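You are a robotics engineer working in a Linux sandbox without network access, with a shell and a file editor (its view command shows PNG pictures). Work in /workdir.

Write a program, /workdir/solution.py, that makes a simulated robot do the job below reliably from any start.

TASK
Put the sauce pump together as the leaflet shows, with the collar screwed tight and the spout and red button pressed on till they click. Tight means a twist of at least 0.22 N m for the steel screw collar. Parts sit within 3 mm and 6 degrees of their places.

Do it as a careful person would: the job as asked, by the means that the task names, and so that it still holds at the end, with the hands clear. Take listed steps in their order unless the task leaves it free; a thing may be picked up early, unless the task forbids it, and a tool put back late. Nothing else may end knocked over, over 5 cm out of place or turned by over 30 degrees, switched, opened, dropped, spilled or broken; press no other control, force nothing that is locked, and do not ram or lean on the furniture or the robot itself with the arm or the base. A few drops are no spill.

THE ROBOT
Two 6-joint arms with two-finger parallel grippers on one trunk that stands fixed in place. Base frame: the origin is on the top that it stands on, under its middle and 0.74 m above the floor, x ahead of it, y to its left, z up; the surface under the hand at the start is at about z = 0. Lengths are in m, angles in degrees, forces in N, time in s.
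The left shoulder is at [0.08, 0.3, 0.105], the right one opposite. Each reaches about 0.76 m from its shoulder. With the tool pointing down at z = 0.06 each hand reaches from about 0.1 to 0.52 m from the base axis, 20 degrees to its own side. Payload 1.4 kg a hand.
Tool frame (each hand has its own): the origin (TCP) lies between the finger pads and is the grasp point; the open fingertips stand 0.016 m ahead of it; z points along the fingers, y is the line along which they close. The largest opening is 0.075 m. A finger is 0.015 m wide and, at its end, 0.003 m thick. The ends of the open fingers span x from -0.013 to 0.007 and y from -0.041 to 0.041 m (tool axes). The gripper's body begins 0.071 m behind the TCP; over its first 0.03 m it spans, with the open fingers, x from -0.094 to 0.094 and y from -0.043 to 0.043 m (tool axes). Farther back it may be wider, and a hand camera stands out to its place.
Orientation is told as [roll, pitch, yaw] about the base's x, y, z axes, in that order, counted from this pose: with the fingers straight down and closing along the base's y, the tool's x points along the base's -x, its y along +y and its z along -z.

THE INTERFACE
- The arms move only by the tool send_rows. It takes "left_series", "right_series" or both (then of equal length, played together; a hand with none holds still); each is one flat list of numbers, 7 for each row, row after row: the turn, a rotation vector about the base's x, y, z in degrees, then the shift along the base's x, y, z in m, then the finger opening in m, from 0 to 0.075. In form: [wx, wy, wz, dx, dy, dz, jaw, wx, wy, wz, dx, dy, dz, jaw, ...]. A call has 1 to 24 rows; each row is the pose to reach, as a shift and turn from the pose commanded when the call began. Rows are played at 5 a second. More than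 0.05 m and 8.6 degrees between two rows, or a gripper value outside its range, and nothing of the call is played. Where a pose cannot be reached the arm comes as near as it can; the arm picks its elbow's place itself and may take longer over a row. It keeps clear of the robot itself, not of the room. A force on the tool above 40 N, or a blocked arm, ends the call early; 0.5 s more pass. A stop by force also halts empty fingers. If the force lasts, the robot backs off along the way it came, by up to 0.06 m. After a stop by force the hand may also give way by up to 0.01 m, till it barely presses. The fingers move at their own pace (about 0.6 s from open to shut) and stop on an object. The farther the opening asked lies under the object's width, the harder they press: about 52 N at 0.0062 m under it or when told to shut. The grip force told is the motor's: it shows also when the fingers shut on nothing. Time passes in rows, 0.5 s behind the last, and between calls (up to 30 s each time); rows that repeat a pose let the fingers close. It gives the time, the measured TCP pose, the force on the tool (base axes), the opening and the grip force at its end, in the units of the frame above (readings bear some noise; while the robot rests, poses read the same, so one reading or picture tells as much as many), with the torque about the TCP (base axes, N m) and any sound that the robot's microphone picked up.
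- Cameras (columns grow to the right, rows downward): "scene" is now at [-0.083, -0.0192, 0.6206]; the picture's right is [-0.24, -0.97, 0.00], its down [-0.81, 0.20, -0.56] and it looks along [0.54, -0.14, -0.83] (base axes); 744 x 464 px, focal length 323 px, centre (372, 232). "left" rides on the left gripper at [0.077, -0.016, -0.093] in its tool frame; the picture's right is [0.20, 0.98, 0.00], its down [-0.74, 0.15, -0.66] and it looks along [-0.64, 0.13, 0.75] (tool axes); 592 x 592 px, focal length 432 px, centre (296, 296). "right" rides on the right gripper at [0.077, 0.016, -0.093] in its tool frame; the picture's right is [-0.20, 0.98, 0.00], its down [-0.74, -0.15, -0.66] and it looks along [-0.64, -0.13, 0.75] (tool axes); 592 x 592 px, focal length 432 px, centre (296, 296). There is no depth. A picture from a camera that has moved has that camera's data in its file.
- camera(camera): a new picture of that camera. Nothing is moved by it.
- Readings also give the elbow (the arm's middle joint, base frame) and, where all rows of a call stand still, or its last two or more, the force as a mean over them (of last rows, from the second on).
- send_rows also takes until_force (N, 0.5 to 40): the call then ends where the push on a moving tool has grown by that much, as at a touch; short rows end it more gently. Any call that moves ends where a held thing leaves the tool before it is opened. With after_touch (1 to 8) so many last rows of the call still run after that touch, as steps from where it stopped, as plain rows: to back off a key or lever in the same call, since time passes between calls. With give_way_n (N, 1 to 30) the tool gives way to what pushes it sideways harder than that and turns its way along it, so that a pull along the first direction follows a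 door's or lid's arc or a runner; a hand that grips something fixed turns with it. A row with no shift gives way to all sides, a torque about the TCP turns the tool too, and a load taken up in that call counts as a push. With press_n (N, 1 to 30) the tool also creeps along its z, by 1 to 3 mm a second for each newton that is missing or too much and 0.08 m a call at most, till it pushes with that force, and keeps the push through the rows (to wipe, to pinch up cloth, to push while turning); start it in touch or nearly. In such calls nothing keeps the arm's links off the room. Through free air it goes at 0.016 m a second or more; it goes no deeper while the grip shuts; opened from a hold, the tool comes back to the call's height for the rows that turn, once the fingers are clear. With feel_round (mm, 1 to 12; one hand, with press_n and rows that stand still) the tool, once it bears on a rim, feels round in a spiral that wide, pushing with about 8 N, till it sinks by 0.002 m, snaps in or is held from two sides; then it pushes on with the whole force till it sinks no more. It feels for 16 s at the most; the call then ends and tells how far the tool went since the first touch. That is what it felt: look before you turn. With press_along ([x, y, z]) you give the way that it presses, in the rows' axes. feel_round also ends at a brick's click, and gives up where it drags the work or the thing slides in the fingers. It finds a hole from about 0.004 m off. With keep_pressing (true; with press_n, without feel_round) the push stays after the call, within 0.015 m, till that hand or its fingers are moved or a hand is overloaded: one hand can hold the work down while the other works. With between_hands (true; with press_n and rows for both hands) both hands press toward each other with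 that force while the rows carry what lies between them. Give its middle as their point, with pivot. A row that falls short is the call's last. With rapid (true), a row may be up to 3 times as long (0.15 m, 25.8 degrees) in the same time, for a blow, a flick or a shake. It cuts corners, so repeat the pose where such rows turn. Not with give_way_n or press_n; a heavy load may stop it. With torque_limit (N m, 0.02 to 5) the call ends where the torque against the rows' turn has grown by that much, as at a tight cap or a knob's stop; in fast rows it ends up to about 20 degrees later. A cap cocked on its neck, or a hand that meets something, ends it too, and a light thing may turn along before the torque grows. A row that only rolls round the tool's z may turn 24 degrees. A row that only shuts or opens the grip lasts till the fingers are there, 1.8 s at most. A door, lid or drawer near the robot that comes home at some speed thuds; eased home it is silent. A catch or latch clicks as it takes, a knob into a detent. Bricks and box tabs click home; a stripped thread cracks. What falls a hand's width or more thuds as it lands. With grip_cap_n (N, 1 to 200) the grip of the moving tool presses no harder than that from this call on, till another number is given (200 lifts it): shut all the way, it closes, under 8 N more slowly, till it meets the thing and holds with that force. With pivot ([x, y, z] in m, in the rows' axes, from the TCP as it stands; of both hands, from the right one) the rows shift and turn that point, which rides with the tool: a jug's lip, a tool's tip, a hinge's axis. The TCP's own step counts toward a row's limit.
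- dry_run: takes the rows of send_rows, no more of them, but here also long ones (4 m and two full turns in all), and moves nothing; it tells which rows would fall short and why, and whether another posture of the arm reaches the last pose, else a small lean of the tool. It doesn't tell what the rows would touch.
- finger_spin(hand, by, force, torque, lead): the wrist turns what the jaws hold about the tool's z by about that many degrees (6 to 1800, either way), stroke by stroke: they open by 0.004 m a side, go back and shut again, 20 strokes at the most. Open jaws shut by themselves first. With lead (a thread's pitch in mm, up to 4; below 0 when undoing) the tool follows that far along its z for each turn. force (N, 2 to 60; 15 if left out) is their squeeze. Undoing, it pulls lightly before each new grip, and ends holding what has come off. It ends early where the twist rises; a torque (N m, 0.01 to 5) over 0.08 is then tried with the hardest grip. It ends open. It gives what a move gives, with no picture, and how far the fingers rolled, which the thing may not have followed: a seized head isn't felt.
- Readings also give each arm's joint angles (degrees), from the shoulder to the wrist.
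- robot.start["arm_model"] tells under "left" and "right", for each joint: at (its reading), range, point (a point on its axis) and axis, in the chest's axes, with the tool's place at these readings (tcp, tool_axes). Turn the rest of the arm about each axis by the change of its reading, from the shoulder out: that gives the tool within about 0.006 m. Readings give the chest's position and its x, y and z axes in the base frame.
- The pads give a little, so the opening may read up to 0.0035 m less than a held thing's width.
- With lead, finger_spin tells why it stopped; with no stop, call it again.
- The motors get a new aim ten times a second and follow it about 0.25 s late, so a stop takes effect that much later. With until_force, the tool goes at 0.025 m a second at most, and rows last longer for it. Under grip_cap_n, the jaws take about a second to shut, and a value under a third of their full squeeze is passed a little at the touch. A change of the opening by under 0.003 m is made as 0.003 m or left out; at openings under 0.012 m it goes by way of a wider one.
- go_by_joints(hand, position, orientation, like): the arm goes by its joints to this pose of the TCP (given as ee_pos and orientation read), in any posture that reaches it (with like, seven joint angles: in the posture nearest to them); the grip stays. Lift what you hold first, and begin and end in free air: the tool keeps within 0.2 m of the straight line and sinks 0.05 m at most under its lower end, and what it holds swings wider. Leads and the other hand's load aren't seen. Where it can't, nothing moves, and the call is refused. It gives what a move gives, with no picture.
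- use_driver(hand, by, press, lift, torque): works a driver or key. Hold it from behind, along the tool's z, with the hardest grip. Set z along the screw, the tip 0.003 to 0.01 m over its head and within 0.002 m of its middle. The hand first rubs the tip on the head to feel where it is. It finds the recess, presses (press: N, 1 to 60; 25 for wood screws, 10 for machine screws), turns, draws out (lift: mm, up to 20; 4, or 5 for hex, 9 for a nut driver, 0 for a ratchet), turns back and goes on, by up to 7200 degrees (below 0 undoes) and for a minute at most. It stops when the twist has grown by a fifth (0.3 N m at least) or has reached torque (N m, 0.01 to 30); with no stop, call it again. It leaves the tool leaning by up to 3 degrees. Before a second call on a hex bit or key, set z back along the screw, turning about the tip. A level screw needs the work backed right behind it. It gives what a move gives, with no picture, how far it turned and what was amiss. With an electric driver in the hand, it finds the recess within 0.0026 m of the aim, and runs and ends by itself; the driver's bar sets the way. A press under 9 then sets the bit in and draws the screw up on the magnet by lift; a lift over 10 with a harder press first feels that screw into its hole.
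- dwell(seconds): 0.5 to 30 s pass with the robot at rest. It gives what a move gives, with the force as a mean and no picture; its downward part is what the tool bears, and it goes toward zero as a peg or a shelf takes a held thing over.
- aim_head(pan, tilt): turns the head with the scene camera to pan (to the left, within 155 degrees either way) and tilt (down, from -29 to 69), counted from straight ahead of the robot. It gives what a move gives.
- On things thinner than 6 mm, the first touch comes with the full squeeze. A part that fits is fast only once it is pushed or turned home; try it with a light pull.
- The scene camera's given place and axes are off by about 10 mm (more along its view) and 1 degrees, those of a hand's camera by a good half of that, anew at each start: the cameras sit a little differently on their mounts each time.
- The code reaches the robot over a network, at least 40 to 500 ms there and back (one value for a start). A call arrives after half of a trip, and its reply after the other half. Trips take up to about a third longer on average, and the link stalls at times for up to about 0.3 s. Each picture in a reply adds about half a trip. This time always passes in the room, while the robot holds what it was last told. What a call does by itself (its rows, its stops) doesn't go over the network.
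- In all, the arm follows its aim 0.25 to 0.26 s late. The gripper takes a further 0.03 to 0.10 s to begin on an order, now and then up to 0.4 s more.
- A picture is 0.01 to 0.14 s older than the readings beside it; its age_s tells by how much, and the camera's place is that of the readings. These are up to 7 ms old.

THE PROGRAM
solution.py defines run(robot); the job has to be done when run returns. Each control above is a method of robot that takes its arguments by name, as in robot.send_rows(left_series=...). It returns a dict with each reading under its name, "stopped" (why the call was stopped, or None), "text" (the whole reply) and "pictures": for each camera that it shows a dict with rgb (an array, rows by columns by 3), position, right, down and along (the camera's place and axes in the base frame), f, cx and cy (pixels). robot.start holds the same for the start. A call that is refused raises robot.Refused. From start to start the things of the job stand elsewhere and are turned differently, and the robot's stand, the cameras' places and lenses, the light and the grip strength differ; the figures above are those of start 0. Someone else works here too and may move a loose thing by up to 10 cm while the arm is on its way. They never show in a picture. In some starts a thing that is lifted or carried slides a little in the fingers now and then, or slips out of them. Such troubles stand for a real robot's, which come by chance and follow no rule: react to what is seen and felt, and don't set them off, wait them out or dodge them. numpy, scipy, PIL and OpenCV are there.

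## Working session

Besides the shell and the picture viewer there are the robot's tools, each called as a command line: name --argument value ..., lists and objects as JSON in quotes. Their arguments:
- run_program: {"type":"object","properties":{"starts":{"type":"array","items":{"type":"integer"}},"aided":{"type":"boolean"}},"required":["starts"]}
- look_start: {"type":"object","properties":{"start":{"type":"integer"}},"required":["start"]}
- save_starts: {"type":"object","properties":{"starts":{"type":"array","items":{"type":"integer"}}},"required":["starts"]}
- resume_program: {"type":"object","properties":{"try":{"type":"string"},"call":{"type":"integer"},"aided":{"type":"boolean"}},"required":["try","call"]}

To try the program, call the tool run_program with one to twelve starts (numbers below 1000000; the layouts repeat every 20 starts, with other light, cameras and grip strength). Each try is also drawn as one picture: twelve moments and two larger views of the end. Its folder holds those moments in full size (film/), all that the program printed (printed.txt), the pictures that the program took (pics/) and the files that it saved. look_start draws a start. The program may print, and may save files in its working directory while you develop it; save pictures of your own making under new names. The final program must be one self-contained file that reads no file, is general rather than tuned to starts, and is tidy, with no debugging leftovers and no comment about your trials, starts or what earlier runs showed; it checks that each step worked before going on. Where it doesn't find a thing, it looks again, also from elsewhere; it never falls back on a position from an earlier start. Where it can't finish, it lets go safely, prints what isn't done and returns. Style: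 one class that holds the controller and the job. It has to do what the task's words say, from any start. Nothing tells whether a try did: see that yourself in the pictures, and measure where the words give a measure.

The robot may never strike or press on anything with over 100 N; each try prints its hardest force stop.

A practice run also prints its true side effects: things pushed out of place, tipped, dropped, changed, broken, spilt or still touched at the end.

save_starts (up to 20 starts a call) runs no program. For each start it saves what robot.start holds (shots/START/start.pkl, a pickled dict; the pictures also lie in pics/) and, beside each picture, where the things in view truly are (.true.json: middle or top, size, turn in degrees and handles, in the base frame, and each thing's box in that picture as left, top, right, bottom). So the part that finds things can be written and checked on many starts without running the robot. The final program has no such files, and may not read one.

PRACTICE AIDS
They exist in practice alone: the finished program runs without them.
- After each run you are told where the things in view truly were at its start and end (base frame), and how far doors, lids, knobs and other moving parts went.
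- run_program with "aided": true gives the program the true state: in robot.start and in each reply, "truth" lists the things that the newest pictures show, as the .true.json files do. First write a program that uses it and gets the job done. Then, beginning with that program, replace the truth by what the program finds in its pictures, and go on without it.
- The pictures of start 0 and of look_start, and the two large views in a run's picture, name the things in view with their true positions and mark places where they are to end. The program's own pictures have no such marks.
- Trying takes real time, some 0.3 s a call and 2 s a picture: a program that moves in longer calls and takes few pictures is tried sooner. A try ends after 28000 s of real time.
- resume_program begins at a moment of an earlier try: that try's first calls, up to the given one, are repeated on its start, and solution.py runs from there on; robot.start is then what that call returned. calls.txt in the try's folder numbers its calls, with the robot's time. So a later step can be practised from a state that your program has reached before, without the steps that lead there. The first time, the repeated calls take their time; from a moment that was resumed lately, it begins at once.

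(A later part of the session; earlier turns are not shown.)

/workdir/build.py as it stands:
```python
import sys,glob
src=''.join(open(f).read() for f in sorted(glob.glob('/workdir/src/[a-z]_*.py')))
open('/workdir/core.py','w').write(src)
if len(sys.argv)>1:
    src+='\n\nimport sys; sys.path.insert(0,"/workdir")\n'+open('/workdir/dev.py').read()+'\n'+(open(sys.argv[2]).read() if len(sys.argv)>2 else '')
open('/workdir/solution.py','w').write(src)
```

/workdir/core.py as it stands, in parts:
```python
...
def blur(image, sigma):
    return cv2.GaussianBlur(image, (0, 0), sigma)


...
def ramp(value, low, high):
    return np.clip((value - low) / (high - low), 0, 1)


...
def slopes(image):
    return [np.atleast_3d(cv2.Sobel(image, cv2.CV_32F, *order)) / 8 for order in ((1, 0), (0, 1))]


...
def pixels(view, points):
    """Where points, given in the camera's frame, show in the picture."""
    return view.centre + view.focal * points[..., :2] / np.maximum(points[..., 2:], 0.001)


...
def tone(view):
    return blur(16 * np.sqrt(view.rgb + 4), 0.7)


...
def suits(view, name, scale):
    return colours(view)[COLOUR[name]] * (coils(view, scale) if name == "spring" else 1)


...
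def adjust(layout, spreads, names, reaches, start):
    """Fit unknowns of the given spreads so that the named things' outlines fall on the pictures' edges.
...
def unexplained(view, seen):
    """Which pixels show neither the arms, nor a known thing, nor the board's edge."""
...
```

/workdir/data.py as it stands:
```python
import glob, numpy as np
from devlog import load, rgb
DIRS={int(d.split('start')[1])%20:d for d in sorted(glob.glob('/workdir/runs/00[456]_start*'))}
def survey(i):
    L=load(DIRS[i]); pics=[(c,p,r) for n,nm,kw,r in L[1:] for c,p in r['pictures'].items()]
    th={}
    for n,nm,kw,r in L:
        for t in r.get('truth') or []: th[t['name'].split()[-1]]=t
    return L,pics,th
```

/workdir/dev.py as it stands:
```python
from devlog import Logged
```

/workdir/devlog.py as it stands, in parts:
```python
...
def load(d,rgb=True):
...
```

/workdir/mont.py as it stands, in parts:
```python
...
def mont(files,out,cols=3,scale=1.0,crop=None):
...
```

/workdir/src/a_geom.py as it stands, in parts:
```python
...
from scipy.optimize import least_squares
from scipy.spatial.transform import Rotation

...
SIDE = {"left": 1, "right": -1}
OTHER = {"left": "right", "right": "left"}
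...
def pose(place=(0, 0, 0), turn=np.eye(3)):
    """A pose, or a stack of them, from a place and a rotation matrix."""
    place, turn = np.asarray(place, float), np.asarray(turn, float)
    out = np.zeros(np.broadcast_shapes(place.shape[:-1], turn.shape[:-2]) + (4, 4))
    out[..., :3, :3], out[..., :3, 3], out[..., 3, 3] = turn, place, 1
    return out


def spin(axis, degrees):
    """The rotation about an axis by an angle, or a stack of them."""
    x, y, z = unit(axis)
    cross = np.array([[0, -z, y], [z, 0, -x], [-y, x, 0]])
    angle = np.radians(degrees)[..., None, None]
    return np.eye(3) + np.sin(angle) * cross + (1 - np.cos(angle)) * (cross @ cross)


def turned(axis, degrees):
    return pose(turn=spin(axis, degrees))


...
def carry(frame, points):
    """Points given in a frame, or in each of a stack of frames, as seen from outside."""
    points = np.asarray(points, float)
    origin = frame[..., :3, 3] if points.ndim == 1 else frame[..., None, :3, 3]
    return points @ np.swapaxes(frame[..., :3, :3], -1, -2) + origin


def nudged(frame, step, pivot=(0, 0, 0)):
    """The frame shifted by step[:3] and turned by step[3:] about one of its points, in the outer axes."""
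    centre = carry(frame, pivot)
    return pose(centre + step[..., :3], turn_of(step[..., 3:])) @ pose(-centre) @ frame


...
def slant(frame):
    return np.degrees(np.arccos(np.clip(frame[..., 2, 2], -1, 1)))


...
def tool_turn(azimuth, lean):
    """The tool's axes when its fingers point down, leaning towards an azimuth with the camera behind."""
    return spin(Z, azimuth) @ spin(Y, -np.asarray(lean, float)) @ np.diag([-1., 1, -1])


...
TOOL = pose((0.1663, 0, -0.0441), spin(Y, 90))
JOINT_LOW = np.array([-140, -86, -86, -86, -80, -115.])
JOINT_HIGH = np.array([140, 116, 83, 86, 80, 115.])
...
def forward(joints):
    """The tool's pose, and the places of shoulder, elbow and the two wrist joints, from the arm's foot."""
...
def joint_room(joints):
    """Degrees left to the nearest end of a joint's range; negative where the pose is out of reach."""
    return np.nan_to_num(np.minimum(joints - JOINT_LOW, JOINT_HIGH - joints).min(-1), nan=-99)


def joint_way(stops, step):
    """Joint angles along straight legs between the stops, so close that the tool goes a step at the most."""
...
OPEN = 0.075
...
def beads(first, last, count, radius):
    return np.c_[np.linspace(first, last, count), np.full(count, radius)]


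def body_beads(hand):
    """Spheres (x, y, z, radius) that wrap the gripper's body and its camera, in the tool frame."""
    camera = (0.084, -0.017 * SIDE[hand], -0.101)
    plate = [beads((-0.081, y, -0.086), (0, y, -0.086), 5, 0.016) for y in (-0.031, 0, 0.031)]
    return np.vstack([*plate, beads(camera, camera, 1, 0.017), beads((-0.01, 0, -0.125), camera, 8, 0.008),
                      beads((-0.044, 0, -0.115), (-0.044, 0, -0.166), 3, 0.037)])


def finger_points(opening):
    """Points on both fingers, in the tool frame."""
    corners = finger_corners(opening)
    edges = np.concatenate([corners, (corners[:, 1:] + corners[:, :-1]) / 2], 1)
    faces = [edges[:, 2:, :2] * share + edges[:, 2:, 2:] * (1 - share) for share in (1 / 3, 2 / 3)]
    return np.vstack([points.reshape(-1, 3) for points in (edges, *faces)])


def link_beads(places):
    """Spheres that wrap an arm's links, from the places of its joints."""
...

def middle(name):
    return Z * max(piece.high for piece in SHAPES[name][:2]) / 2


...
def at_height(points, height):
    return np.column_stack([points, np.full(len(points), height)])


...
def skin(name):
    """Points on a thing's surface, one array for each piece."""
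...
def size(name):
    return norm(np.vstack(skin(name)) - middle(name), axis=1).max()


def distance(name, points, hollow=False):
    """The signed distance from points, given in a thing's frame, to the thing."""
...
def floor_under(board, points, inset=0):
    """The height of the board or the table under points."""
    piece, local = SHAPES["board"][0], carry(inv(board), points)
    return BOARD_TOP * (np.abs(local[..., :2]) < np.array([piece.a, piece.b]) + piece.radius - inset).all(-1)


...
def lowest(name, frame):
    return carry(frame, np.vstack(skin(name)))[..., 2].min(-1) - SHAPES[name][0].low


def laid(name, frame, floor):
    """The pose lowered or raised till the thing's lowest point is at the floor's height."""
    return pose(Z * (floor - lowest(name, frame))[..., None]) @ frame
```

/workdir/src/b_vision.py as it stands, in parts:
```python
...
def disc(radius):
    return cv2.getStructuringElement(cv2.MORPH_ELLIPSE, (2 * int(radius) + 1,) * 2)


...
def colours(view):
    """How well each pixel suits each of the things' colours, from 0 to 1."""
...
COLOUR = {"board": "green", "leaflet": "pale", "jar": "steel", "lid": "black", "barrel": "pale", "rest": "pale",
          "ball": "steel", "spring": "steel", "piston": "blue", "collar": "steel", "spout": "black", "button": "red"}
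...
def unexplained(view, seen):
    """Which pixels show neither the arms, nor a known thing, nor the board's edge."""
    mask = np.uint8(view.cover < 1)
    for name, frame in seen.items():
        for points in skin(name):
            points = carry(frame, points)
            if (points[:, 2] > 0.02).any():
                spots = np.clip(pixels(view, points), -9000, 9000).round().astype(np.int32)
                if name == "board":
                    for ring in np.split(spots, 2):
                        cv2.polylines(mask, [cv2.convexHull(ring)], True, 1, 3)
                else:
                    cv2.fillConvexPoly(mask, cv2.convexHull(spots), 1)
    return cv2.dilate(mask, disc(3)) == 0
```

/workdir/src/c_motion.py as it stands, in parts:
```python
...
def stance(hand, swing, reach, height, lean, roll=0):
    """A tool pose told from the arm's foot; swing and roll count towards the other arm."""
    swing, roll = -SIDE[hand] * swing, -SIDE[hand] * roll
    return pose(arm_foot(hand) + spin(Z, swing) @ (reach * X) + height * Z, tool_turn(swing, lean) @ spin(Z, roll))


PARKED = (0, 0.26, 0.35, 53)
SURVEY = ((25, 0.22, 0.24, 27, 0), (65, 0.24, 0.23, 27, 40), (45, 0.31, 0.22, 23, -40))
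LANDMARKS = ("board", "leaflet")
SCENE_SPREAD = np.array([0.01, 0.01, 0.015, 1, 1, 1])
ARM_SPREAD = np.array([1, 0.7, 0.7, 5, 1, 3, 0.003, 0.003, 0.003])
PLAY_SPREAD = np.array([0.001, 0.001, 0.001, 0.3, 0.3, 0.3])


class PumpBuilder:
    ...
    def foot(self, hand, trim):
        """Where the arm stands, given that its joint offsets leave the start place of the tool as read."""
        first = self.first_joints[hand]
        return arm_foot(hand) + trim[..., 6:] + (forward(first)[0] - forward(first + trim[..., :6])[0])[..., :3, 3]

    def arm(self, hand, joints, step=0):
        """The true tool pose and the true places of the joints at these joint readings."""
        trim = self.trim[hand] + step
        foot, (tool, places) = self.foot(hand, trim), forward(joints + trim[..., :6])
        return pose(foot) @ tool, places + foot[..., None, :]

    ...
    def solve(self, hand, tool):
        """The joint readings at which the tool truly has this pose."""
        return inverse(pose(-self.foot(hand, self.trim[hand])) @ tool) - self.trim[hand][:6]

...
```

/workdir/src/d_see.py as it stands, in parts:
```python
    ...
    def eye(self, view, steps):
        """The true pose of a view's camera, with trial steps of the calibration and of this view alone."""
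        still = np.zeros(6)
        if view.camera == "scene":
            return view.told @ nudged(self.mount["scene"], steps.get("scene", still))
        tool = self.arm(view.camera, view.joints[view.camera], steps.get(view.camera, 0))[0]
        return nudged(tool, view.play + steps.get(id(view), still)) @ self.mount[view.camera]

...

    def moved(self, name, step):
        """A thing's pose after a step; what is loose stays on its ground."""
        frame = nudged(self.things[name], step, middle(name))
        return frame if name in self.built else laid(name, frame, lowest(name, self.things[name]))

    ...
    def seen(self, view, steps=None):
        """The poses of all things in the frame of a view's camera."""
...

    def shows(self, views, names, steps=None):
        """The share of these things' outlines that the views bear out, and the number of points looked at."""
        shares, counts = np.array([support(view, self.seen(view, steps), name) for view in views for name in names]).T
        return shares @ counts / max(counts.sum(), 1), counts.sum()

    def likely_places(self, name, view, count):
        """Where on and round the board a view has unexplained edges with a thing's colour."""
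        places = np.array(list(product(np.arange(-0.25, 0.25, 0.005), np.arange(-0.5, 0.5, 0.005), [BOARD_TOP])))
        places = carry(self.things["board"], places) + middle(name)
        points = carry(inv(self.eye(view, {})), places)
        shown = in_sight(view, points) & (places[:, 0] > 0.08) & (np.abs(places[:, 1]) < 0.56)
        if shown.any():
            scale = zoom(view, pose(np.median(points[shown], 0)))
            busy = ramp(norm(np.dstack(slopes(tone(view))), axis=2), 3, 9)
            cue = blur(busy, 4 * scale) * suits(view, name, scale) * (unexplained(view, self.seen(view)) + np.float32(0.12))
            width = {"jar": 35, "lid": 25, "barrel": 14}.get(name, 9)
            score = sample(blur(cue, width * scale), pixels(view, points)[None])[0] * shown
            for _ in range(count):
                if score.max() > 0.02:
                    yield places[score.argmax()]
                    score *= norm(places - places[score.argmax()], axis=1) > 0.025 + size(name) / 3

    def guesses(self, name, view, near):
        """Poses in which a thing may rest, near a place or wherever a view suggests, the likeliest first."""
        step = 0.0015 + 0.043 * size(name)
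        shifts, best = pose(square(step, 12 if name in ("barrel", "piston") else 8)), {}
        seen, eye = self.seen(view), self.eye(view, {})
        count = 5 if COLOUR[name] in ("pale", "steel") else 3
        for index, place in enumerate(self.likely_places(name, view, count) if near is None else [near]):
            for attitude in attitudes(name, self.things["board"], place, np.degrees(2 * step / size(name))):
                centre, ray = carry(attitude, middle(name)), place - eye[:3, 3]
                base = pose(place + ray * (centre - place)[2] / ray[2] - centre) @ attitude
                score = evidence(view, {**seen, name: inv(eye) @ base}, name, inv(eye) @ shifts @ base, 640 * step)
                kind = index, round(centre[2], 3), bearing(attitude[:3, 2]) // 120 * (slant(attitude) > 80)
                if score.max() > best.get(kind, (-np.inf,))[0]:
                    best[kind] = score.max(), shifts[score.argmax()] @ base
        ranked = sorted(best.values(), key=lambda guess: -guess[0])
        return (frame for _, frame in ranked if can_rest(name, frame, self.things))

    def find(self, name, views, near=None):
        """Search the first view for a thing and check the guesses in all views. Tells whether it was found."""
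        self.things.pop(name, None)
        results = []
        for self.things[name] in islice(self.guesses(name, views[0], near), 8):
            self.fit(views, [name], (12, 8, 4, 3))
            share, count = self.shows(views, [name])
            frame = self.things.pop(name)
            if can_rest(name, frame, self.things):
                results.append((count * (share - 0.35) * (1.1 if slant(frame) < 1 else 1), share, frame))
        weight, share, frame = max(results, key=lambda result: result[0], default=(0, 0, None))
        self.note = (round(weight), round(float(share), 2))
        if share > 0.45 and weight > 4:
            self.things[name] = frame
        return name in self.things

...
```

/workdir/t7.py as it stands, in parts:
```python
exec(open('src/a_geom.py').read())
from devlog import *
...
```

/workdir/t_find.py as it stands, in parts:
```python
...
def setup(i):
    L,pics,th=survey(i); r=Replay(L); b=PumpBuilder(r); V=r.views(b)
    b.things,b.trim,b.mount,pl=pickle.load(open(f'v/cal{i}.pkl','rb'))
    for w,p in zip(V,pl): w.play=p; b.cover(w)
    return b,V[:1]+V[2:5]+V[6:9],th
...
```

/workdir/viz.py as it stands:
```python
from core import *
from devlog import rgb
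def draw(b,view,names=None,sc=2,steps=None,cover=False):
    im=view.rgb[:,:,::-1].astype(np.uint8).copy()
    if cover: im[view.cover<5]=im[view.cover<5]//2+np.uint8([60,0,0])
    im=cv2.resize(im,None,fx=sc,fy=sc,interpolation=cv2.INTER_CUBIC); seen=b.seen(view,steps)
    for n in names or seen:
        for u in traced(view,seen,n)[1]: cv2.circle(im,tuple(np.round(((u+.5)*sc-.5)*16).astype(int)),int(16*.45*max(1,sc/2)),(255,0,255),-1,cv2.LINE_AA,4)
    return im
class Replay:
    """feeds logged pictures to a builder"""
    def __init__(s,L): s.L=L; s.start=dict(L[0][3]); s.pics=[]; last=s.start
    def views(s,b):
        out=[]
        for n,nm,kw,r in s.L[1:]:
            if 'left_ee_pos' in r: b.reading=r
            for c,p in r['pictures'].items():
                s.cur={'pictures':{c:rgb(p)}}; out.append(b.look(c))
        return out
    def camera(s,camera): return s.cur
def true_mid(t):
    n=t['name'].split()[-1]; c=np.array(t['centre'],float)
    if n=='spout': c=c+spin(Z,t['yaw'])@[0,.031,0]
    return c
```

View /workdir/v/m.png

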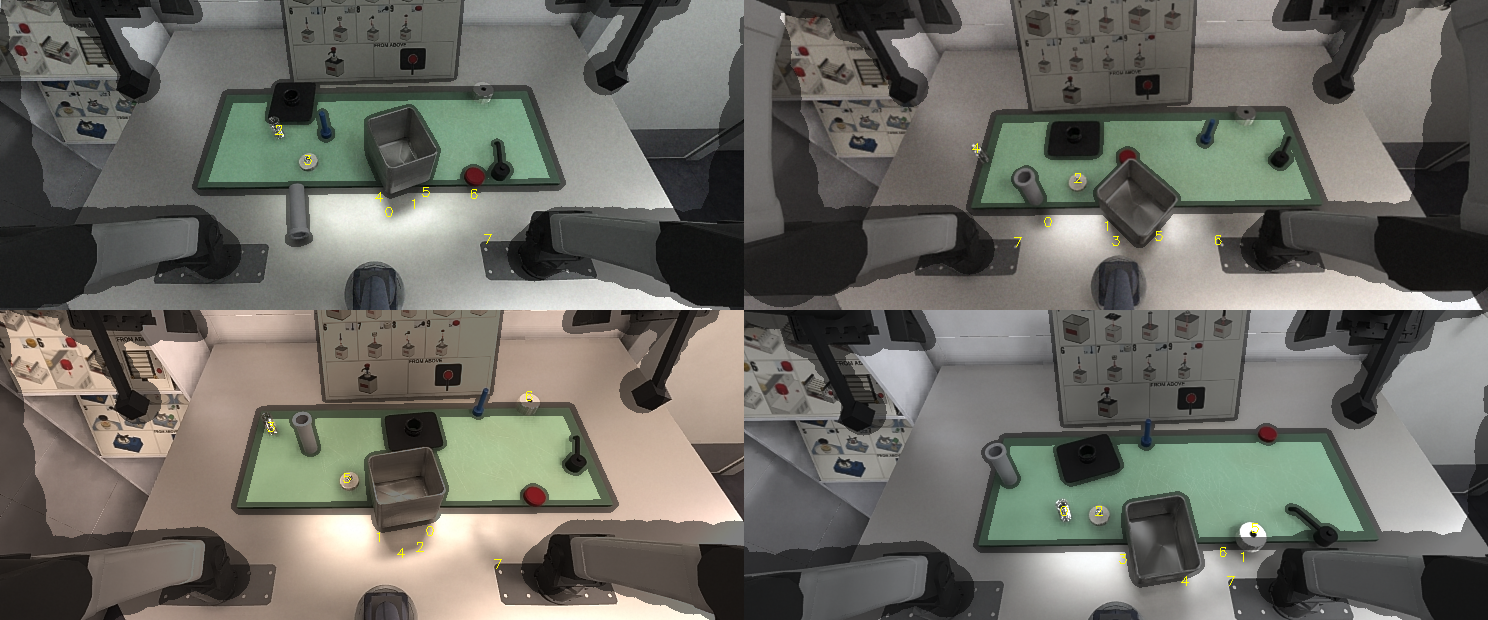

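```bash
cd /workdir && export OMP_NUM_THREADS=1 OPENBLAS_NUM_THREADS=1 && python3 - <<'E'
s=open('src/d_see.py').read()
s=s.replace("""            busy = ramp(norm(np.dstack(slopes(tone(view))), axis=2), 3, 9)
            cue = blur(busy, 4 * scale) * suits(view, name, scale) * (unexplained(view, self.seen(view)) + np.float32(0.12))
""","""            free = unexplained(view, self.seen(view)) + np.float32(0.2)
            busy = ramp(norm(np.dstack(slopes(tone(view) - blur(tone(view), 4))), axis=2), 3, 9)
            cue = blur(busy * free, 4 * scale) * suits(view, name, scale) * free
""")
open('src/d_see.py','w').write(s)
E
python3 build.py && cat > t_x.py <<'E'
from t_find import *
def two(i):
    b,V,th=setup(i)
    T=pickle.load(open(f'v/things{i}.pkl','rb'))
    for n in ('lid','jar','button','piston','spout','barrel'):
        if n in T: b.things[n]=T[n]
    o=f'{i}'
    for n in ('collar','spring'):
        tm=true_mid(th[n])
        P=list(b.likely_places(n,V[0],8))
        o+=f" {n} {[int(norm(p-tm)*1000) for p in P]}"
    return o
with Pool(2) as p:
    for s in p.imap(two,range(20)): print(s,flush=True)
E
python3 t_x.py
```

```text
0 collar [253, 432, 15, 225, 195, 30, 545, 474] spring [30, 273, 429, 36, 441, 55, 412, 467]
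1 collar [358, 288, 96, 17, 77, 30, 460, 29] spring [2, 66, 355, 33, 347, 320, 37, 215]
2 collar [461, 8, 255, 702, 280, 500, 29, 465] spring [260, 662, 39, 29, 671, 181, 177, 275]
3 collar [423, 553, 303, 18, 569, 285, 637, 601] spring [243, 21, 438, 539, 385, 18, 503, 56]
4 collar [450, 497, 308, 363, 330, 600, 355, 461] spring [112, 6, 28, 507, 40, 491, 77, 296]
5 collar [407, 13, 526, 272, 232, 638, 551, 21] spring [257, 40, 605, 444, 29, 457, 391, 293]
6 collar [203, 479, 32, 167, 250, 196, 282, 171] spring [18, 460, 248, 17, 53, 609, 245, 331]
7 collar [485, 609, 323, 229, 295, 4, 674, 618] spring [34, 272, 33, 60, 576, 644, 613, 481]
8 collar [451, 670, 340, 612, 319, 637, 395, 443] spring [24, 236, 341, 549, 439, 646, 233, 11]
9 collar [186, 149, 29, 311, 239, 228, 271, 338] spring [34, 193, 107, 33, 77, 62, 158, 314]
10 collar [340, 395, 13, 284, 22, 393, 522, 282] spring [13, 88, 332, 77, 22, 262, 343, 351]
11 collar [468, 613, 404, 31, 671, 388, 136, 409] spring [11, 237, 626, 26, 47, 427, 599, 645]
12 collar [457, 533, 7, 195, 293, 269, 617, 516] spring [7, 100, 521, 29, 42, 392, 246, 548]
13 collar [468, 624, 303, 621, 364, 14, 388, 645] spring [17, 19, 411, 624, 240, 183, 299, 414]
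14 collar [501, 440, 10, 318, 366, 256, 302, 590] spring [3, 63, 493, 34, 240, 203, 212, 249]
15 collar [343, 217, 231, 598, 401, 14, 428, 279] spring [276, 20, 568, 796, 522, 836, 470, 576]
16 collar [547, 495, 2, 322, 674, 38, 341, 32] spring [11, 68, 540, 527, 24, 568, 43, 505]
17 collar [460, 684, 310, 19, 244, 291, 573, 599] spring [237, 21, 14, 658, 457, 692, 380, 281]
18 collar [447, 551, 10, 315, 61, 54, 308, 585] spring [37, 269, 523, 559, 569, 492, 32, 540]
19 collar [709, 470, 294, 15, 388, 372, 326, 698] spring [37, 285, 34, 707, 59, 473, 42, 374]
```

```bash
cd /workdir && export OMP_NUM_THREADS=1 OPENBLAS_NUM_THREADS=1 && python3 - <<'E'
s=open('src/d_see.py').read()
s=s.replace("""        count = 5 if COLOUR[name] in ("pale", "steel") else 3
""","""        count = {"collar": 16, "rest": 6, "barrel": 6, "spring": 5}.get(name, 3)
""")
s=s.replace("""            free = unexplained(view, self.seen(view)) + np.float32(0.2)
""","""            free = unexplained(view, self.seen(view)) + np.float32(0.15)
""")
open('src/d_see.py','w').write(s)
s=open('src/b_vision.py').read()
s=s.replace('''    """Which pixels show neither the arms, nor a known thing, nor the board's edge."""
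    mask = np.uint8(view.cover < 1)
''','''    """Which pixels show neither the arms, nor a known thing, nor the board's green edge."""
    mask, green = np.uint8(view.cover < 1), cv2.dilate(np.uint8(colours(view)["green"] > 0.5), disc(2))
''')
s=s.replace('''                        cv2.polylines(mask, [cv2.convexHull(ring)], True, 1, 3)
''','''                        mask |= cv2.polylines(0 * green, [cv2.convexHull(ring)], True, 1, 3) & green
''')
open('src/b_vision.py','w').write(s)
E
python3 build.py && python3 t_find.py
```

```text
0 lid 0.83 (0.74) jar 0.80 but 0.83 pis 0.70 spo 0.70 bar 0.78 col 0.80 res 0.91 spr 0.69 **e7 t-0 y0 10s
1 lid 0.85 (0.03) jar 0.76 but 0.72 pis 0.81 spo 0.69 bar 0.81 col 0.86 res 0.74 spr 0.72 10s
2 lid 0.66 (0.20) jar 0.71 but 0.76 pis 0.80 spo 0.68 bar 0.77 col 0.71 res 0.87 spr 0.61 8s
3 lid 0.85 (0.05) jar 0.77 but 0.81 pis 0.74 spo 0.68 bar 0.86 col 0.65 res 0.86 spr 0.66 10s
4 lid 0.73 (0.27) jar 0.78 but 0.86 pis 0.85 spo 0.70 bar 0.75 col 0.62 res 0.89 spr 0.51 9s
5 lid 0.86 (0.46) jar 0.74 but 0.64 piston:NONE(0, 0.0) spout:NONE(-10, 0.23) bar 0.83 col 0.74 res 0.92 spr 0.72 8s
6 lid 0.86 (0.62) jar 0.75 but 0.78 pis 0.90 spo 0.59 bar 0.79 col 0.82 res 0.87 spr 0.46 10s
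7 lid 0.84 (0.51) jar 0.83 but 0.82 pis 0.82 spout:NONE(0, 0.35) bar 0.87 col 0.74 res 0.93 spr 0.77 10s
8 lid 0.85 (0.07) jar 0.79 but 0.82 pis 0.70 spo 0.59 **e4 t0 y2 bar 0.87 col 0.63 res 0.90 spr 0.46 9s
9 lid 0.81 (0.65) jar 0.79 but 0.84 pis 0.84 spo 0.80 bar 0.86 col 0.72 res 0.90 spr 0.52 8s
10 lid 0.84 (0.83) jar 0.77 but 0.84 pis 0.83 spo 0.55 bar 0.87 col 0.78 res 0.90 spr 0.70 8s
11 lid 0.86 (0.14) jar 0.81 but 0.87 pis 0.79 spo 0.68 bar 0.88 collar:NONE(14, 0.39) res 0.88 spr 0.64 8s
12 lid 0.79 (0.55) jar 0.87 but 0.79 pis 0.86 spo 0.68 bar 0.85 col 0.73 res 0.87 spr 0.54 9s
13 lid 0.85 (0.14) jar 0.83 but 0.76 pis 0.91 spo 0.61 barrel:NONE(2, 0.44) col 0.73 res 0.90 spring:NONE(10, 0.41) 8s
14 lid 0.85 (0.59) jar 0.83 but 0.89 pis 0.84 spo 0.55 bar 0.91 col 0.67 res 0.88 spr 0.70 8s
15 lid 0.86 (0.24) jar 0.79 but 0.89 pis 0.81 spout:NONE(-4, 0.27) bar 0.85 col 0.85 res 0.92 spr 0.65 8s
16 lid 0.83 (0.77) jar 0.76 but 0.85 pis 0.74 spout:NONE(-2, 0.27) bar 0.85 col 0.78 res 0.92 spr 0.66 9s
17 lid 0.85 (0.17) jar 0.81 but 0.75 pis 0.83 spo 0.74 bar 0.74 col 0.68 res 0.88 spr 0.63 10s
18 lid 0.77 (0.90) jar 0.73 but 0.87 pis 0.89 spo 0.83 **e213 t18 y83 bar 0.87 col 0.76 res 0.90 spr 0.74 8s
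19 lid 0.82 (0.22) jar 0.81 but 0.76 pis 0.80 spo 0.72 bar 0.79 col 0.66 res 0.92 spr 0.61 10s
```

```bash
cd /workdir && export OMP_NUM_THREADS=1 OPENBLAS_NUM_THREADS=1 && python3 - <<'E'
from data import *
import numpy as np
for i in range(20):
    L,p,th=survey(i)
    f=lambda n:'%s(%d,%d y%d%s)'%(n[:3],th[n]['centre'][0]*1000,th[n]['centre'][1]*1000,th[n]['yaw'],' t%d'%th[n]['tilt'] if th[n]['tilt']>2 else '')
    print(i,*[f(n) for n in ('board','jar','lid','spout')],*['%s(%d,%d)'%(n[:3],th[n]['centre'][0]*1000,th[n]['centre'][1]*1000) for n in ('piston','collar')])
print(L[-3][3]['text'][:1500]); print(th['collar'])
E
ls runs | head -40
```

```text
0 boa(338,-114 y-90) jar(308,-114 y-90) lid(354,25 y87) spo(309,-469 y-68) pis(483,-309) col(315,-211)
1 boa(288,-118 y-90) jar(141,-74 y9 t10) lid(350,60 y-72) spo(187,-370 y128) pis(394,-72) col(163,-252)
2 boa(342,106 y-90) jar(284,116 y-153) lid(415,298 y88) spo(286,-160 y165) pis(427,97) col(371,-197)
3 boa(287,-49 y-90) jar(138,-20 y-33 t9) lid(363,108 y-109) spo(189,-309 y106) pis(336,-117) col(373,-292)
4 boa(340,-10 y-90) jar(257,-53 y20) lid(436,195 y179) spo(263,-268 y83) pis(340,107) col(453,-270)
5 boa(338,6 y-88) jar(221,39 y-96) lid(406,172 y-164) spo(236,-255 y116) pis(510,-152) col(366,-238)
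6 boa(290,-10 y-90) jar(381,-237 y-178) lid(335,155 y-90) spo(281,-368 y5) pis(389,-9) col(148,-45)
7 boa(290,-110 y-90) jar(179,-92 y-175) lid(358,46 y-84) spo(144,-350 y172) pis(460,-69) col(303,-437)
8 boa(290,-60 y-90) jar(144,-34 y46 t9) lid(335,105 y-90) spo(292,-390 y56) pis(328,-214) col(398,-324)
9 boa(340,-10 y-90) jar(279,-129 y-155) lid(401,158 y158) spo(231,-341 y-11) pis(465,58) col(196,8)
10 boa(340,-10 y-90) jar(310,-10 y-90) lid(424,192 y-107) spo(319,-377 y-26) pis(455,41) col(375,-233)
11 boa(336,-80 y-90) jar(215,-38 y101) lid(390,-72 y95) spo(325,-419 y71) pis(449,-232) col(464,-353)
12 boa(293,-71 y-88) jar(219,-47 y-162) lid(393,83 y-87) spo(178,-421 y-83) pis(395,-14) col(322,-369)
13 boa(332,-23 y-87) jar(211,11 y109) lid(396,-132 y-164) spo(313,-284 y-167) pis(376,47) col(447,-299)
14 boa(304,-45 y-89) jar(223,-48 y-89) lid(345,122 y-89) spo(185,-338 y-130) pis(329,-241) col(381,-312)
15 boa(336,47 y-87) jar(249,-23 y-16) lid(358,223 y179) spo(310,-241 y-62) pis(404,100) col(286,-149)
16 boa(340,-60 y-90) jar(322,-80 y-52) lid(396,87 y158) spo(173,-338 y-115 t15) pis(440,-181) col(370,-391)
17 boa(290,-10 y-90) jar(178,-12 y-90) lid(332,130 y-11) spo(212,-272 y100) pis(348,-49) col(375,-294)
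18 boa(340,-10 y-90) jar(324,-21 y-100) lid(431,159 y-100) spo(334,-251 y174) pis(340,-137) col(396,-291)
19 boa(340,-110 y-90) jar(212,-70 y30) lid(419,95 y-143) spo(238,-388 y92) pis(425,-151) col(430,-403)
taken
{'name': 'steel screw collar', 'centre': [0.43, -0.403, 0.025], 'size': [0.049, 0.049, 0.026], 'yaw': -173.0, 'tilt': 0, 'foot_top_z': [0.012, 0.038]}
002_start10
003_start10
003_start14
003_start18
004_start6
005_start20
005_start21
005_start22
005_start23
005_start24
005_start25
005_start27
005_start28
005_start29
005_start30
006_start31
006_start32
006_start33
006_start34
006_start35
006_start36
006_start37
006_start38
006_start39
```

```bash
cd /workdir && export OMP_NUM_THREADS=1 OPENBLAS_NUM_THREADS=1 && python3 - <<'E'
s=open('src/a_geom.py').read()
s=s.replace("JOINT_LOW = np.array([-140, -86, -86, -86, -80, -115.])","JOINT_LOW = np.array([-140, -86, -66, -86, -80, -115.])")
s=s.replace('''def middle(name):''','''# How each part is handled. Heights on the jar are those of the part's foot: entry where it first meets its base,
# seat where it ends. pinch is the height on the part that is gripped, depth how far ahead of the TCP that lies.
Part = namedtuple("Part", "base entry seat width pinch depth lean period")
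PARTS = {
    "lid": Part("jar", 0.112, 0.103, 0.0394, 0.0255, 0.007, 25, 180),
    "barrel": Part("lid", 0.137, 0.0385, 0.038, 0.102, 0.008, 35, 0),
    "ball": Part("barrel", 0.1435, 0.045, 0.016, 0.008, 0.0115, 20, 0),
    "spring": Part("barrel", 0.1435, 0.055, 0.024, 0.042, 0.004, 35, 0),
    "piston": Part("barrel", 0.1435, 0.103, 0.0116, 0.063, 0.002, 35, 0),
    "collar": Part("piston", 0.161, 0.1215, 0.049, 0.0145, 0.007, 30, 0),
    "spout": Part("piston", 0.183, 0.17, 0.032, 0.0145, 0.007, 35, 360),
    "button": Part("spout", 0.204, 0.197, 0.04, 0.01, 0.0105, 35, 0),
}


def holds(name, azimuth, lean):
    """The tool's pose in a part's frame, for each azimuth and lean."""
    return pose(Z * PARTS[name].pinch, tool_turn(azimuth, lean)) @ pose(-Z * PARTS[name].depth)


def middle(name):''')
open('src/a_geom.py','w').write(s)
s=open('src/d_see.py').read()
a=s.index("    def moved(self"); b=s.index("    def shows(self")
s=s[:a]+'''    def moved(self, steps):
        """The things' poses after these steps. What is loose stays on its ground, what is built goes with the pump."""
        frames = dict(self.things)
        for name in frames.keys() & steps.keys():
            frames[name] = nudged(frames[name], steps[name], middle(name))
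            if name not in self.built:
                frames[name] = laid(name, frames[name], lowest(name, self.things[name]))
        if "pump" in steps:
            shift = nudged(self.things["jar"], steps["pump"], NECK) @ inv(self.things["jar"])
            frames.update({name: shift @ frames[name] for name in self.built})
        return frames

    def regripped(self, steps):
        """The held part's pose in the tool frame after these steps."""
        return nudged(self.load.grip, steps.get(self.load.name, np.zeros(6)), inv(self.load.grip)[:3, 3])

    def seen(self, view, steps=None):
        """The poses of all things in the frame of a view's camera."""
        steps = steps or {}
        frames = self.moved(steps)
        if self.load:
            frames[self.load.name] = self.arm(self.load.hand, view.joints[self.load.hand])[0] @ self.regripped(steps)
        back = inv(self.eye(view, steps))
        return {name: back @ frame for name, frame in frames.items()}

    def freedom(self, name, shift=0.01):
        """How far a thing's pose may be off, in place and turn."""
        if self.load and name == self.load.name:
            return np.array([0.004, 0.001, 0.004, 1.5, 5, 1.5])
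        if name in self.built:
            return np.array([0.0003, 0.0003, 0.0005, 0.3, 0.3, 0.3]) * (name != "jar")
        tip = 10 * (2 < slant(self.things[name]) < 80)
        return np.array([shift, shift, 0, tip, tip, 10])

    def estimate(self, views, names, reaches, more, start):
        """The steps that fit the named things, and any more unknowns, to the views."""
        spreads = {**{name: self.freedom(name) for name in names}, **more}
        return adjust(lambda trial: [(view, self.seen(view, trial)) for view in views], spreads, names, reaches, start)

    def fit(self, views, names, reaches=(8, 5, 3, 3), more=None, start=None):
        steps = self.estimate(views, names, reaches, more or {}, start or {})
        self.things = self.moved(steps)
        self.mount["scene"] = nudged(self.mount["scene"], steps.get("scene", np.zeros(6)))
        self.trim = {hand: self.trim[hand] + steps.get(hand, 0) for hand in SIDE}
        if self.load:
            self.load.grip = self.regripped(steps)
        for view in views:
            view.play = view.play + steps.get(id(view), 0)

'''+s[b:]
s=s.replace("""        for self.things[name] in islice(self.guesses(name, views[0], near), 8):
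""","""        for guess in islice(self.guesses(name, views[0], near), 8):
            self.things[name] = guess
""")
s=s.replace('''        count = {"collar": 16, "rest": 6, "barrel": 6, "spring": 5}.get(name, 3)''','''        count = {"collar": 16, "jar": 3, "lid": 3, "button": 3}.get(name, 7)''')
open('src/d_see.py','w').write(s)
s=open('src/c_motion.py').read()
s=s.replace('''LANDMARKS = (''','''NECK = 0.137 * Z
MAST = beads((0, 0, 0.03), (-0.06, 0, 0.5), 10, 0.06)
LANDMARKS = (''')
s=s.replace('''PLAY_SPREAD = np.array([0.001, 0.001, 0.001, 0.3, 0.3, 0.3])
''','''PLAY_SPREAD = np.array([0.001, 0.001, 0.001, 0.3, 0.3, 0.3])
PUMP_SPREAD = np.array([0.005, 0.005, 0.002, 0.5, 0.5, 4])
''')
open('src/c_motion.py','w').write(s)
s=open('src/a_geom.py').read()
s=s.replace('''    return spin(Z, azimuth) @ spin(Y, -np.asarray(lean, float))''','''    return spin(Z, np.asarray(azimuth, float)) @ spin(Y, -np.asarray(lean, float))''')
open('src/a_geom.py','w').write(s)
E
cat > src/e_plan.py <<'E'

    # ---- planning

    def spheres(self, hand, joints, opening):
        """Centres and radii of spheres that wrap an arm and its load, at each of these joint readings."""
        tools, places = self.arm(hand, joints)
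        rigid = [at_height(finger_points(opening), 0), body_beads(hand)]
        if self.load and self.load.hand == hand:
            rigid.append(at_height(carry(self.load.grip, np.vstack(skin(self.load.name))), 0))
        rigid, links = np.vstack(rigid), link_beads(places)
        return np.concatenate([carry(tools, rigid[:, :3]), links[..., :3]], -2), np.r_[rigid[:, 3], links.reshape(-1, 22, 4)[0, :, 3]]

    def gaps(self, hand, joints, opening, spare=(), other=None):
        """At each of these joint readings, the least gap to the floor, and to the things, the robot and the room.

        other holds the joint readings of the other arm, which is left out without them.
        """
        centres, radii = self.spheres(hand, joints, opening)
        own = np.c_[centres[0, -22:-19], radii[-22:-19]]
        centres, radii = np.delete(centres, np.s_[-22:-15], 1), np.delete(radii, np.s_[-22:-15])
        floor = (centres[..., 2] - radii - floor_under(self.things["board"], centres, -0.005)).min(1)
        gap = (np.minimum(0.66 - centres[..., 0], 0.56 - centres[..., 1]) - radii).min(1)
        for name in self.things.keys() - {"board", *spare}:
            local = carry(inv(self.things[name]), centres)
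            near = (norm(local - middle(name), axis=-1) < size(name) + 0.09).any(0)
            gap = np.minimum(gap, (distance(name, local[:, near], name == "jar") - radii[near]).min(1, initial=9))
        robot = [MAST, own] if other is None else [MAST, own, np.column_stack(self.spheres(OTHER[hand], other, OPEN))[::2]]
        robot = np.vstack(robot)
        apart = cdist(centres[:, ::2].reshape(-1, 3), robot[:, :3]) - robot[:, 3]
        return floor, np.minimum(gap, (apart.min(1).reshape(len(centres), -1) - radii[::2]).min(1) - 0.005)

    def ease(self, hand, tools, opening, spare=(), other=None):
        """How easily the hand takes each of a stack of tool poses, from 0 for not at all to 1."""
        joints = self.solve(hand, tools)
        ease = ramp(joint_room(joints), 1, 16)
        if ease.any():
            floor, gap = self.gaps(hand, joints[ease > 0], opening, spare, other)
            ease[ease > 0] = np.minimum(ease[ease > 0], ramp(gap, 0.001, 0.014) * (floor > -0.002))
        return ease

    def route(self, hand, goal):
        """Joint readings by way of which the arm gets to a tool pose clear of everything, or None."""
        ends = np.array([self.joints(hand), self.solve(hand, goal)])
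        if joint_room(ends[1]) < 0:
            return None
        rise = (self.solve(hand, stance(hand, *PARKED)) - ends) * (0, 1, 1, 1, 1, 0)
        best = 0.25, None
        for shares in sorted(product((0, 0.2, 0.5, 1), repeat=2), key=sum):
            stops = [*(ends + rise * np.array(shares)[:, None]), ends[1]]
            way = joint_way([ends[0], *stops], 0.012)
            places = forward(way)[0][:, :3, 3]
            gap = np.minimum(*self.gaps(hand, way, self.opening[hand], other=self.joints(OTHER[hand]))) + 0.004
            need = [0.8 * max(gap[end], 0.001) + 0.15 * norm(places - places[end], axis=1) for end in (0, -1)]
            merit = (gap / np.minimum(np.minimum(*need), 0.03)).min()
            if merit >= 1:
                return stops
            best = max(best, (merit, stops), key=lambda option: option[0])
        return best[1]

    def seats(self, name):
        """The poses that a part may have on the jar, at the height of the jar's foot."""
        return self.things["jar"] @ turned(Z, np.arange(0, 360, PARTS[name].period or 10))

    def seat_ease(self, hand, name, seats, hold):
        """How easily the hand brings a part, held like this, down into each of these seats."""
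        part = PARTS[name]
        heights = np.array([part.entry + 0.02, release_height(name)])
        tools = seats[..., None, :, :] @ pose(heights[:, None] * Z) @ hold[..., None, :, :]
        return self.ease(hand, tools, gape(name), (name, *self.built[1:])).min(-1)

    def grasps(self, name, frame):
        """The ways to take a part from this pose and seat it, the best first: merit, hand and hold."""
        part, options = PARTS[name], []
        leans = np.arange(10, 95, 5 if slant(frame) < 2 else 10) if slant(frame) > 2 else part.lean + np.arange(-10, 30, 5)
        grid = holds(name, np.arange(0, 360, 10)[:, None], leans)
        ends = [np.eye(4), pose(2 * middle(name), spin(X, 180))] if name == "spring" else [np.eye(4)]
        for hand, end in product(SIDE, ends):
            tools = frame @ end @ grid
            taking = np.minimum.reduce([self.ease(hand, tools, gape(name), (name,)),
                                        self.ease(hand, tools @ BACK_OFF, gape(name), (name,)),
                                        self.ease(hand, LIFT @ tools, gape(name), (name,))])
            if part.period:
                seating = self.seat_ease(hand, name, self.seats(name)[:, None, None], grid).max(0)
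                taking *= distance(name, carry(grid, finger_points(part.width + 0.004))).min(-1) > 0
            else:
                seating = self.seat_ease(hand, name, self.things["jar"], grid).max(0)
            tip = np.abs(tools[..., 2, 1])
            roll = np.nan_to_num(np.abs(self.solve(hand, tools)[..., 4:]).sum(-1))
            merit = np.minimum(taking, seating) * (1 - np.abs(leans - part.lean) / 120 - roll / 1500) * ramp(tip, 0.75, 0.1)
            best = np.unravel_index(merit.argmax(), merit.shape)
            options.append((merit[best], hand, end @ grid[best]))
        return max(options, key=lambda option: option[0])
E
python3 - <<'E'
s=open('/workdir/src/a_geom.py').read()
s=s.replace("from scipy.spatial.transform import Rotation","from scipy.spatial.distance import cdist\nfrom scipy.spatial.transform import Rotation")
s=s.replace('''def middle(name):''','''def gape(name):
    return min(PARTS[name].width + 0.03, OPEN)


def release_height(name):
    """The height of a part's foot at which it is let go: in its seat, or with the fingers just over the pump."""
    part = PARTS[name]
    return max(part.seat, {"barrel": 0.137, "ball": 0.1435, "spring": 0.1435}.get(name, 0) + 0.022 - part.depth - part.pinch)


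def middle(name):''')
open('/workdir/src/a_geom.py','w').write(s)
s=open('/workdir/src/c_motion.py').read()
s=s.replace("NECK = ","BACK_OFF, LIFT = pose(-0.06 * Z), pose(0.04 * Z)\nNECK = ")
open('/workdir/src/c_motion.py','w').write(s)
E
python3 build.py && python3 t_find.py
```

```text
0 lid 0.83 (0.74) jar 0.80 but 0.83 pis 0.70 spo 0.70 bar 0.78 col 0.80 res 0.91 spr 0.69 **e7 t-0 y0 11s
1 lid 0.85 (0.03) jar 0.76 but 0.72 pis 0.81 spo 0.69 bar 0.81 col 0.86 res 0.74 spr 0.72 13s
2 lid 0.66 (0.20) jar 0.71 but 0.76 pis 0.80 spo 0.68 bar 0.77 col 0.71 res 0.87 spr 0.61 9s
3 lid 0.85 (0.05) jar 0.77 but 0.81 pis 0.74 spo 0.68 bar 0.86 col 0.65 res 0.86 spr 0.66 12s
4 lid 0.73 (0.27) jar 0.78 but 0.86 pis 0.85 spo 0.70 bar 0.75 col 0.62 res 0.89 spr 0.51 11s
5 lid 0.86 (0.46) jar 0.74 but 0.64 piston:NONE(0, 0.0) spo 0.89 **e593 t17 y142 bar 0.83 col 0.74 res 0.92 spr 0.72 10s
6 lid 0.86 (0.62) jar 0.75 but 0.78 pis 0.90 spo 0.59 bar 0.79 col 0.82 res 0.87 spr 0.46 12s
7 lid 0.84 (0.51) jar 0.83 but 0.82 pis 0.82 spout:NONE(0, 0.35) bar 0.87 col 0.74 res 0.93 spr 0.77 12s
8 lid 0.85 (0.07) jar 0.79 but 0.82 pis 0.70 spo 0.59 **e4 t0 y2 bar 0.87 col 0.63 res 0.90 spr 0.46 11s
9 lid 0.81 (0.65) jar 0.79 but 0.84 pis 0.84 spo 0.80 bar 0.86 col 0.72 res 0.90 spr 0.52 10s
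10 lid 0.84 (0.83) jar 0.77 but 0.84 pis 0.83 spo 0.55 bar 0.87 col 0.78 res 0.90 spr 0.70 10s
11 lid 0.86 (0.14) jar 0.81 but 0.87 pis 0.79 spo 0.68 bar 0.88 collar:NONE(14, 0.39) res 0.88 spr 0.64 11s
12 lid 0.79 (0.55) jar 0.87 but 0.79 pis 0.86 spo 0.68 bar 0.85 col 0.73 res 0.87 spr 0.54 11s
13 lid 0.85 (0.14) jar 0.83 but 0.76 pis 0.91 spo 0.83 **e195 t18 y140 bar 0.76 **e4 t-0 y0 col 0.73 res 0.90 spring:NONE(10, 0.41) 10s
14 lid 0.85 (0.59) jar 0.83 but 0.89 pis 0.84 spout:NONE(-4, 0.28) bar 0.91 col 0.67 res 0.88 spr 0.70 10s
15 lid 0.86 (0.24) jar 0.79 but 0.89 pis 0.81 spout:NONE(-4, 0.27) bar 0.85 col 0.85 res 0.92 spr 0.65 10s
16 lid 0.83 (0.77) jar 0.76 but 0.85 pis 0.74 spout:NONE(-2, 0.27) bar 0.85 col 0.78 res 0.92 spr 0.66 11s
17 lid 0.85 (0.17) jar 0.81 but 0.75 pis 0.83 spo 0.74 bar 0.74 col 0.68 res 0.88 spr 0.63 12s
18 lid 0.77 (0.90) jar 0.73 but 0.87 pis 0.89 spo 0.83 **e213 t18 y83 bar 0.87 col 0.76 res 0.90 spr 0.74 9s
19 lid 0.82 (0.22) jar 0.81 but 0.76 pis 0.80 spo 0.72 bar 0.79 col 0.66 res 0.92 spr 0.61 11s
```

```bash
cd /workdir && export OMP_NUM_THREADS=1 OPENBLAS_NUM_THREADS=1 && cat > t_x.py <<'E'
from t_find import *
ims=[]
for i in (5,13,14,15,16,18):
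    b,V,th=setup(i)
    T=pickle.load(open(f'v/things{i}.pkl','rb'))
    for n in ('lid','jar','button','piston'):
        if n in T: b.things[n]=T[n]
    v=V[0]; im=v.rgb[:,:,::-1].astype(np.uint8).copy()
    im[v.cover<5]=im[v.cover<5]//2+np.uint8([60,0,0])
    for k,p in enumerate(b.likely_places('spout',v,7)):
        u=pixels(v,carry(inv(b.eye(v,{})),p)); cv2.putText(im,str(k),tuple(u.astype(int)-[4,-4]),0,.45,(0,255,255),1)
    if 'spout' in T:
        u=pixels(v,carry(inv(b.eye(v,{})),T['spout'][:3,3])); cv2.circle(im,tuple(u.astype(int)),9,(0,0,255),1)
    ims.append(im[110:380,60:720])
mont(ims,'v/m.png',2)
E
python3 t_x.py
```

```text
(no output)
```

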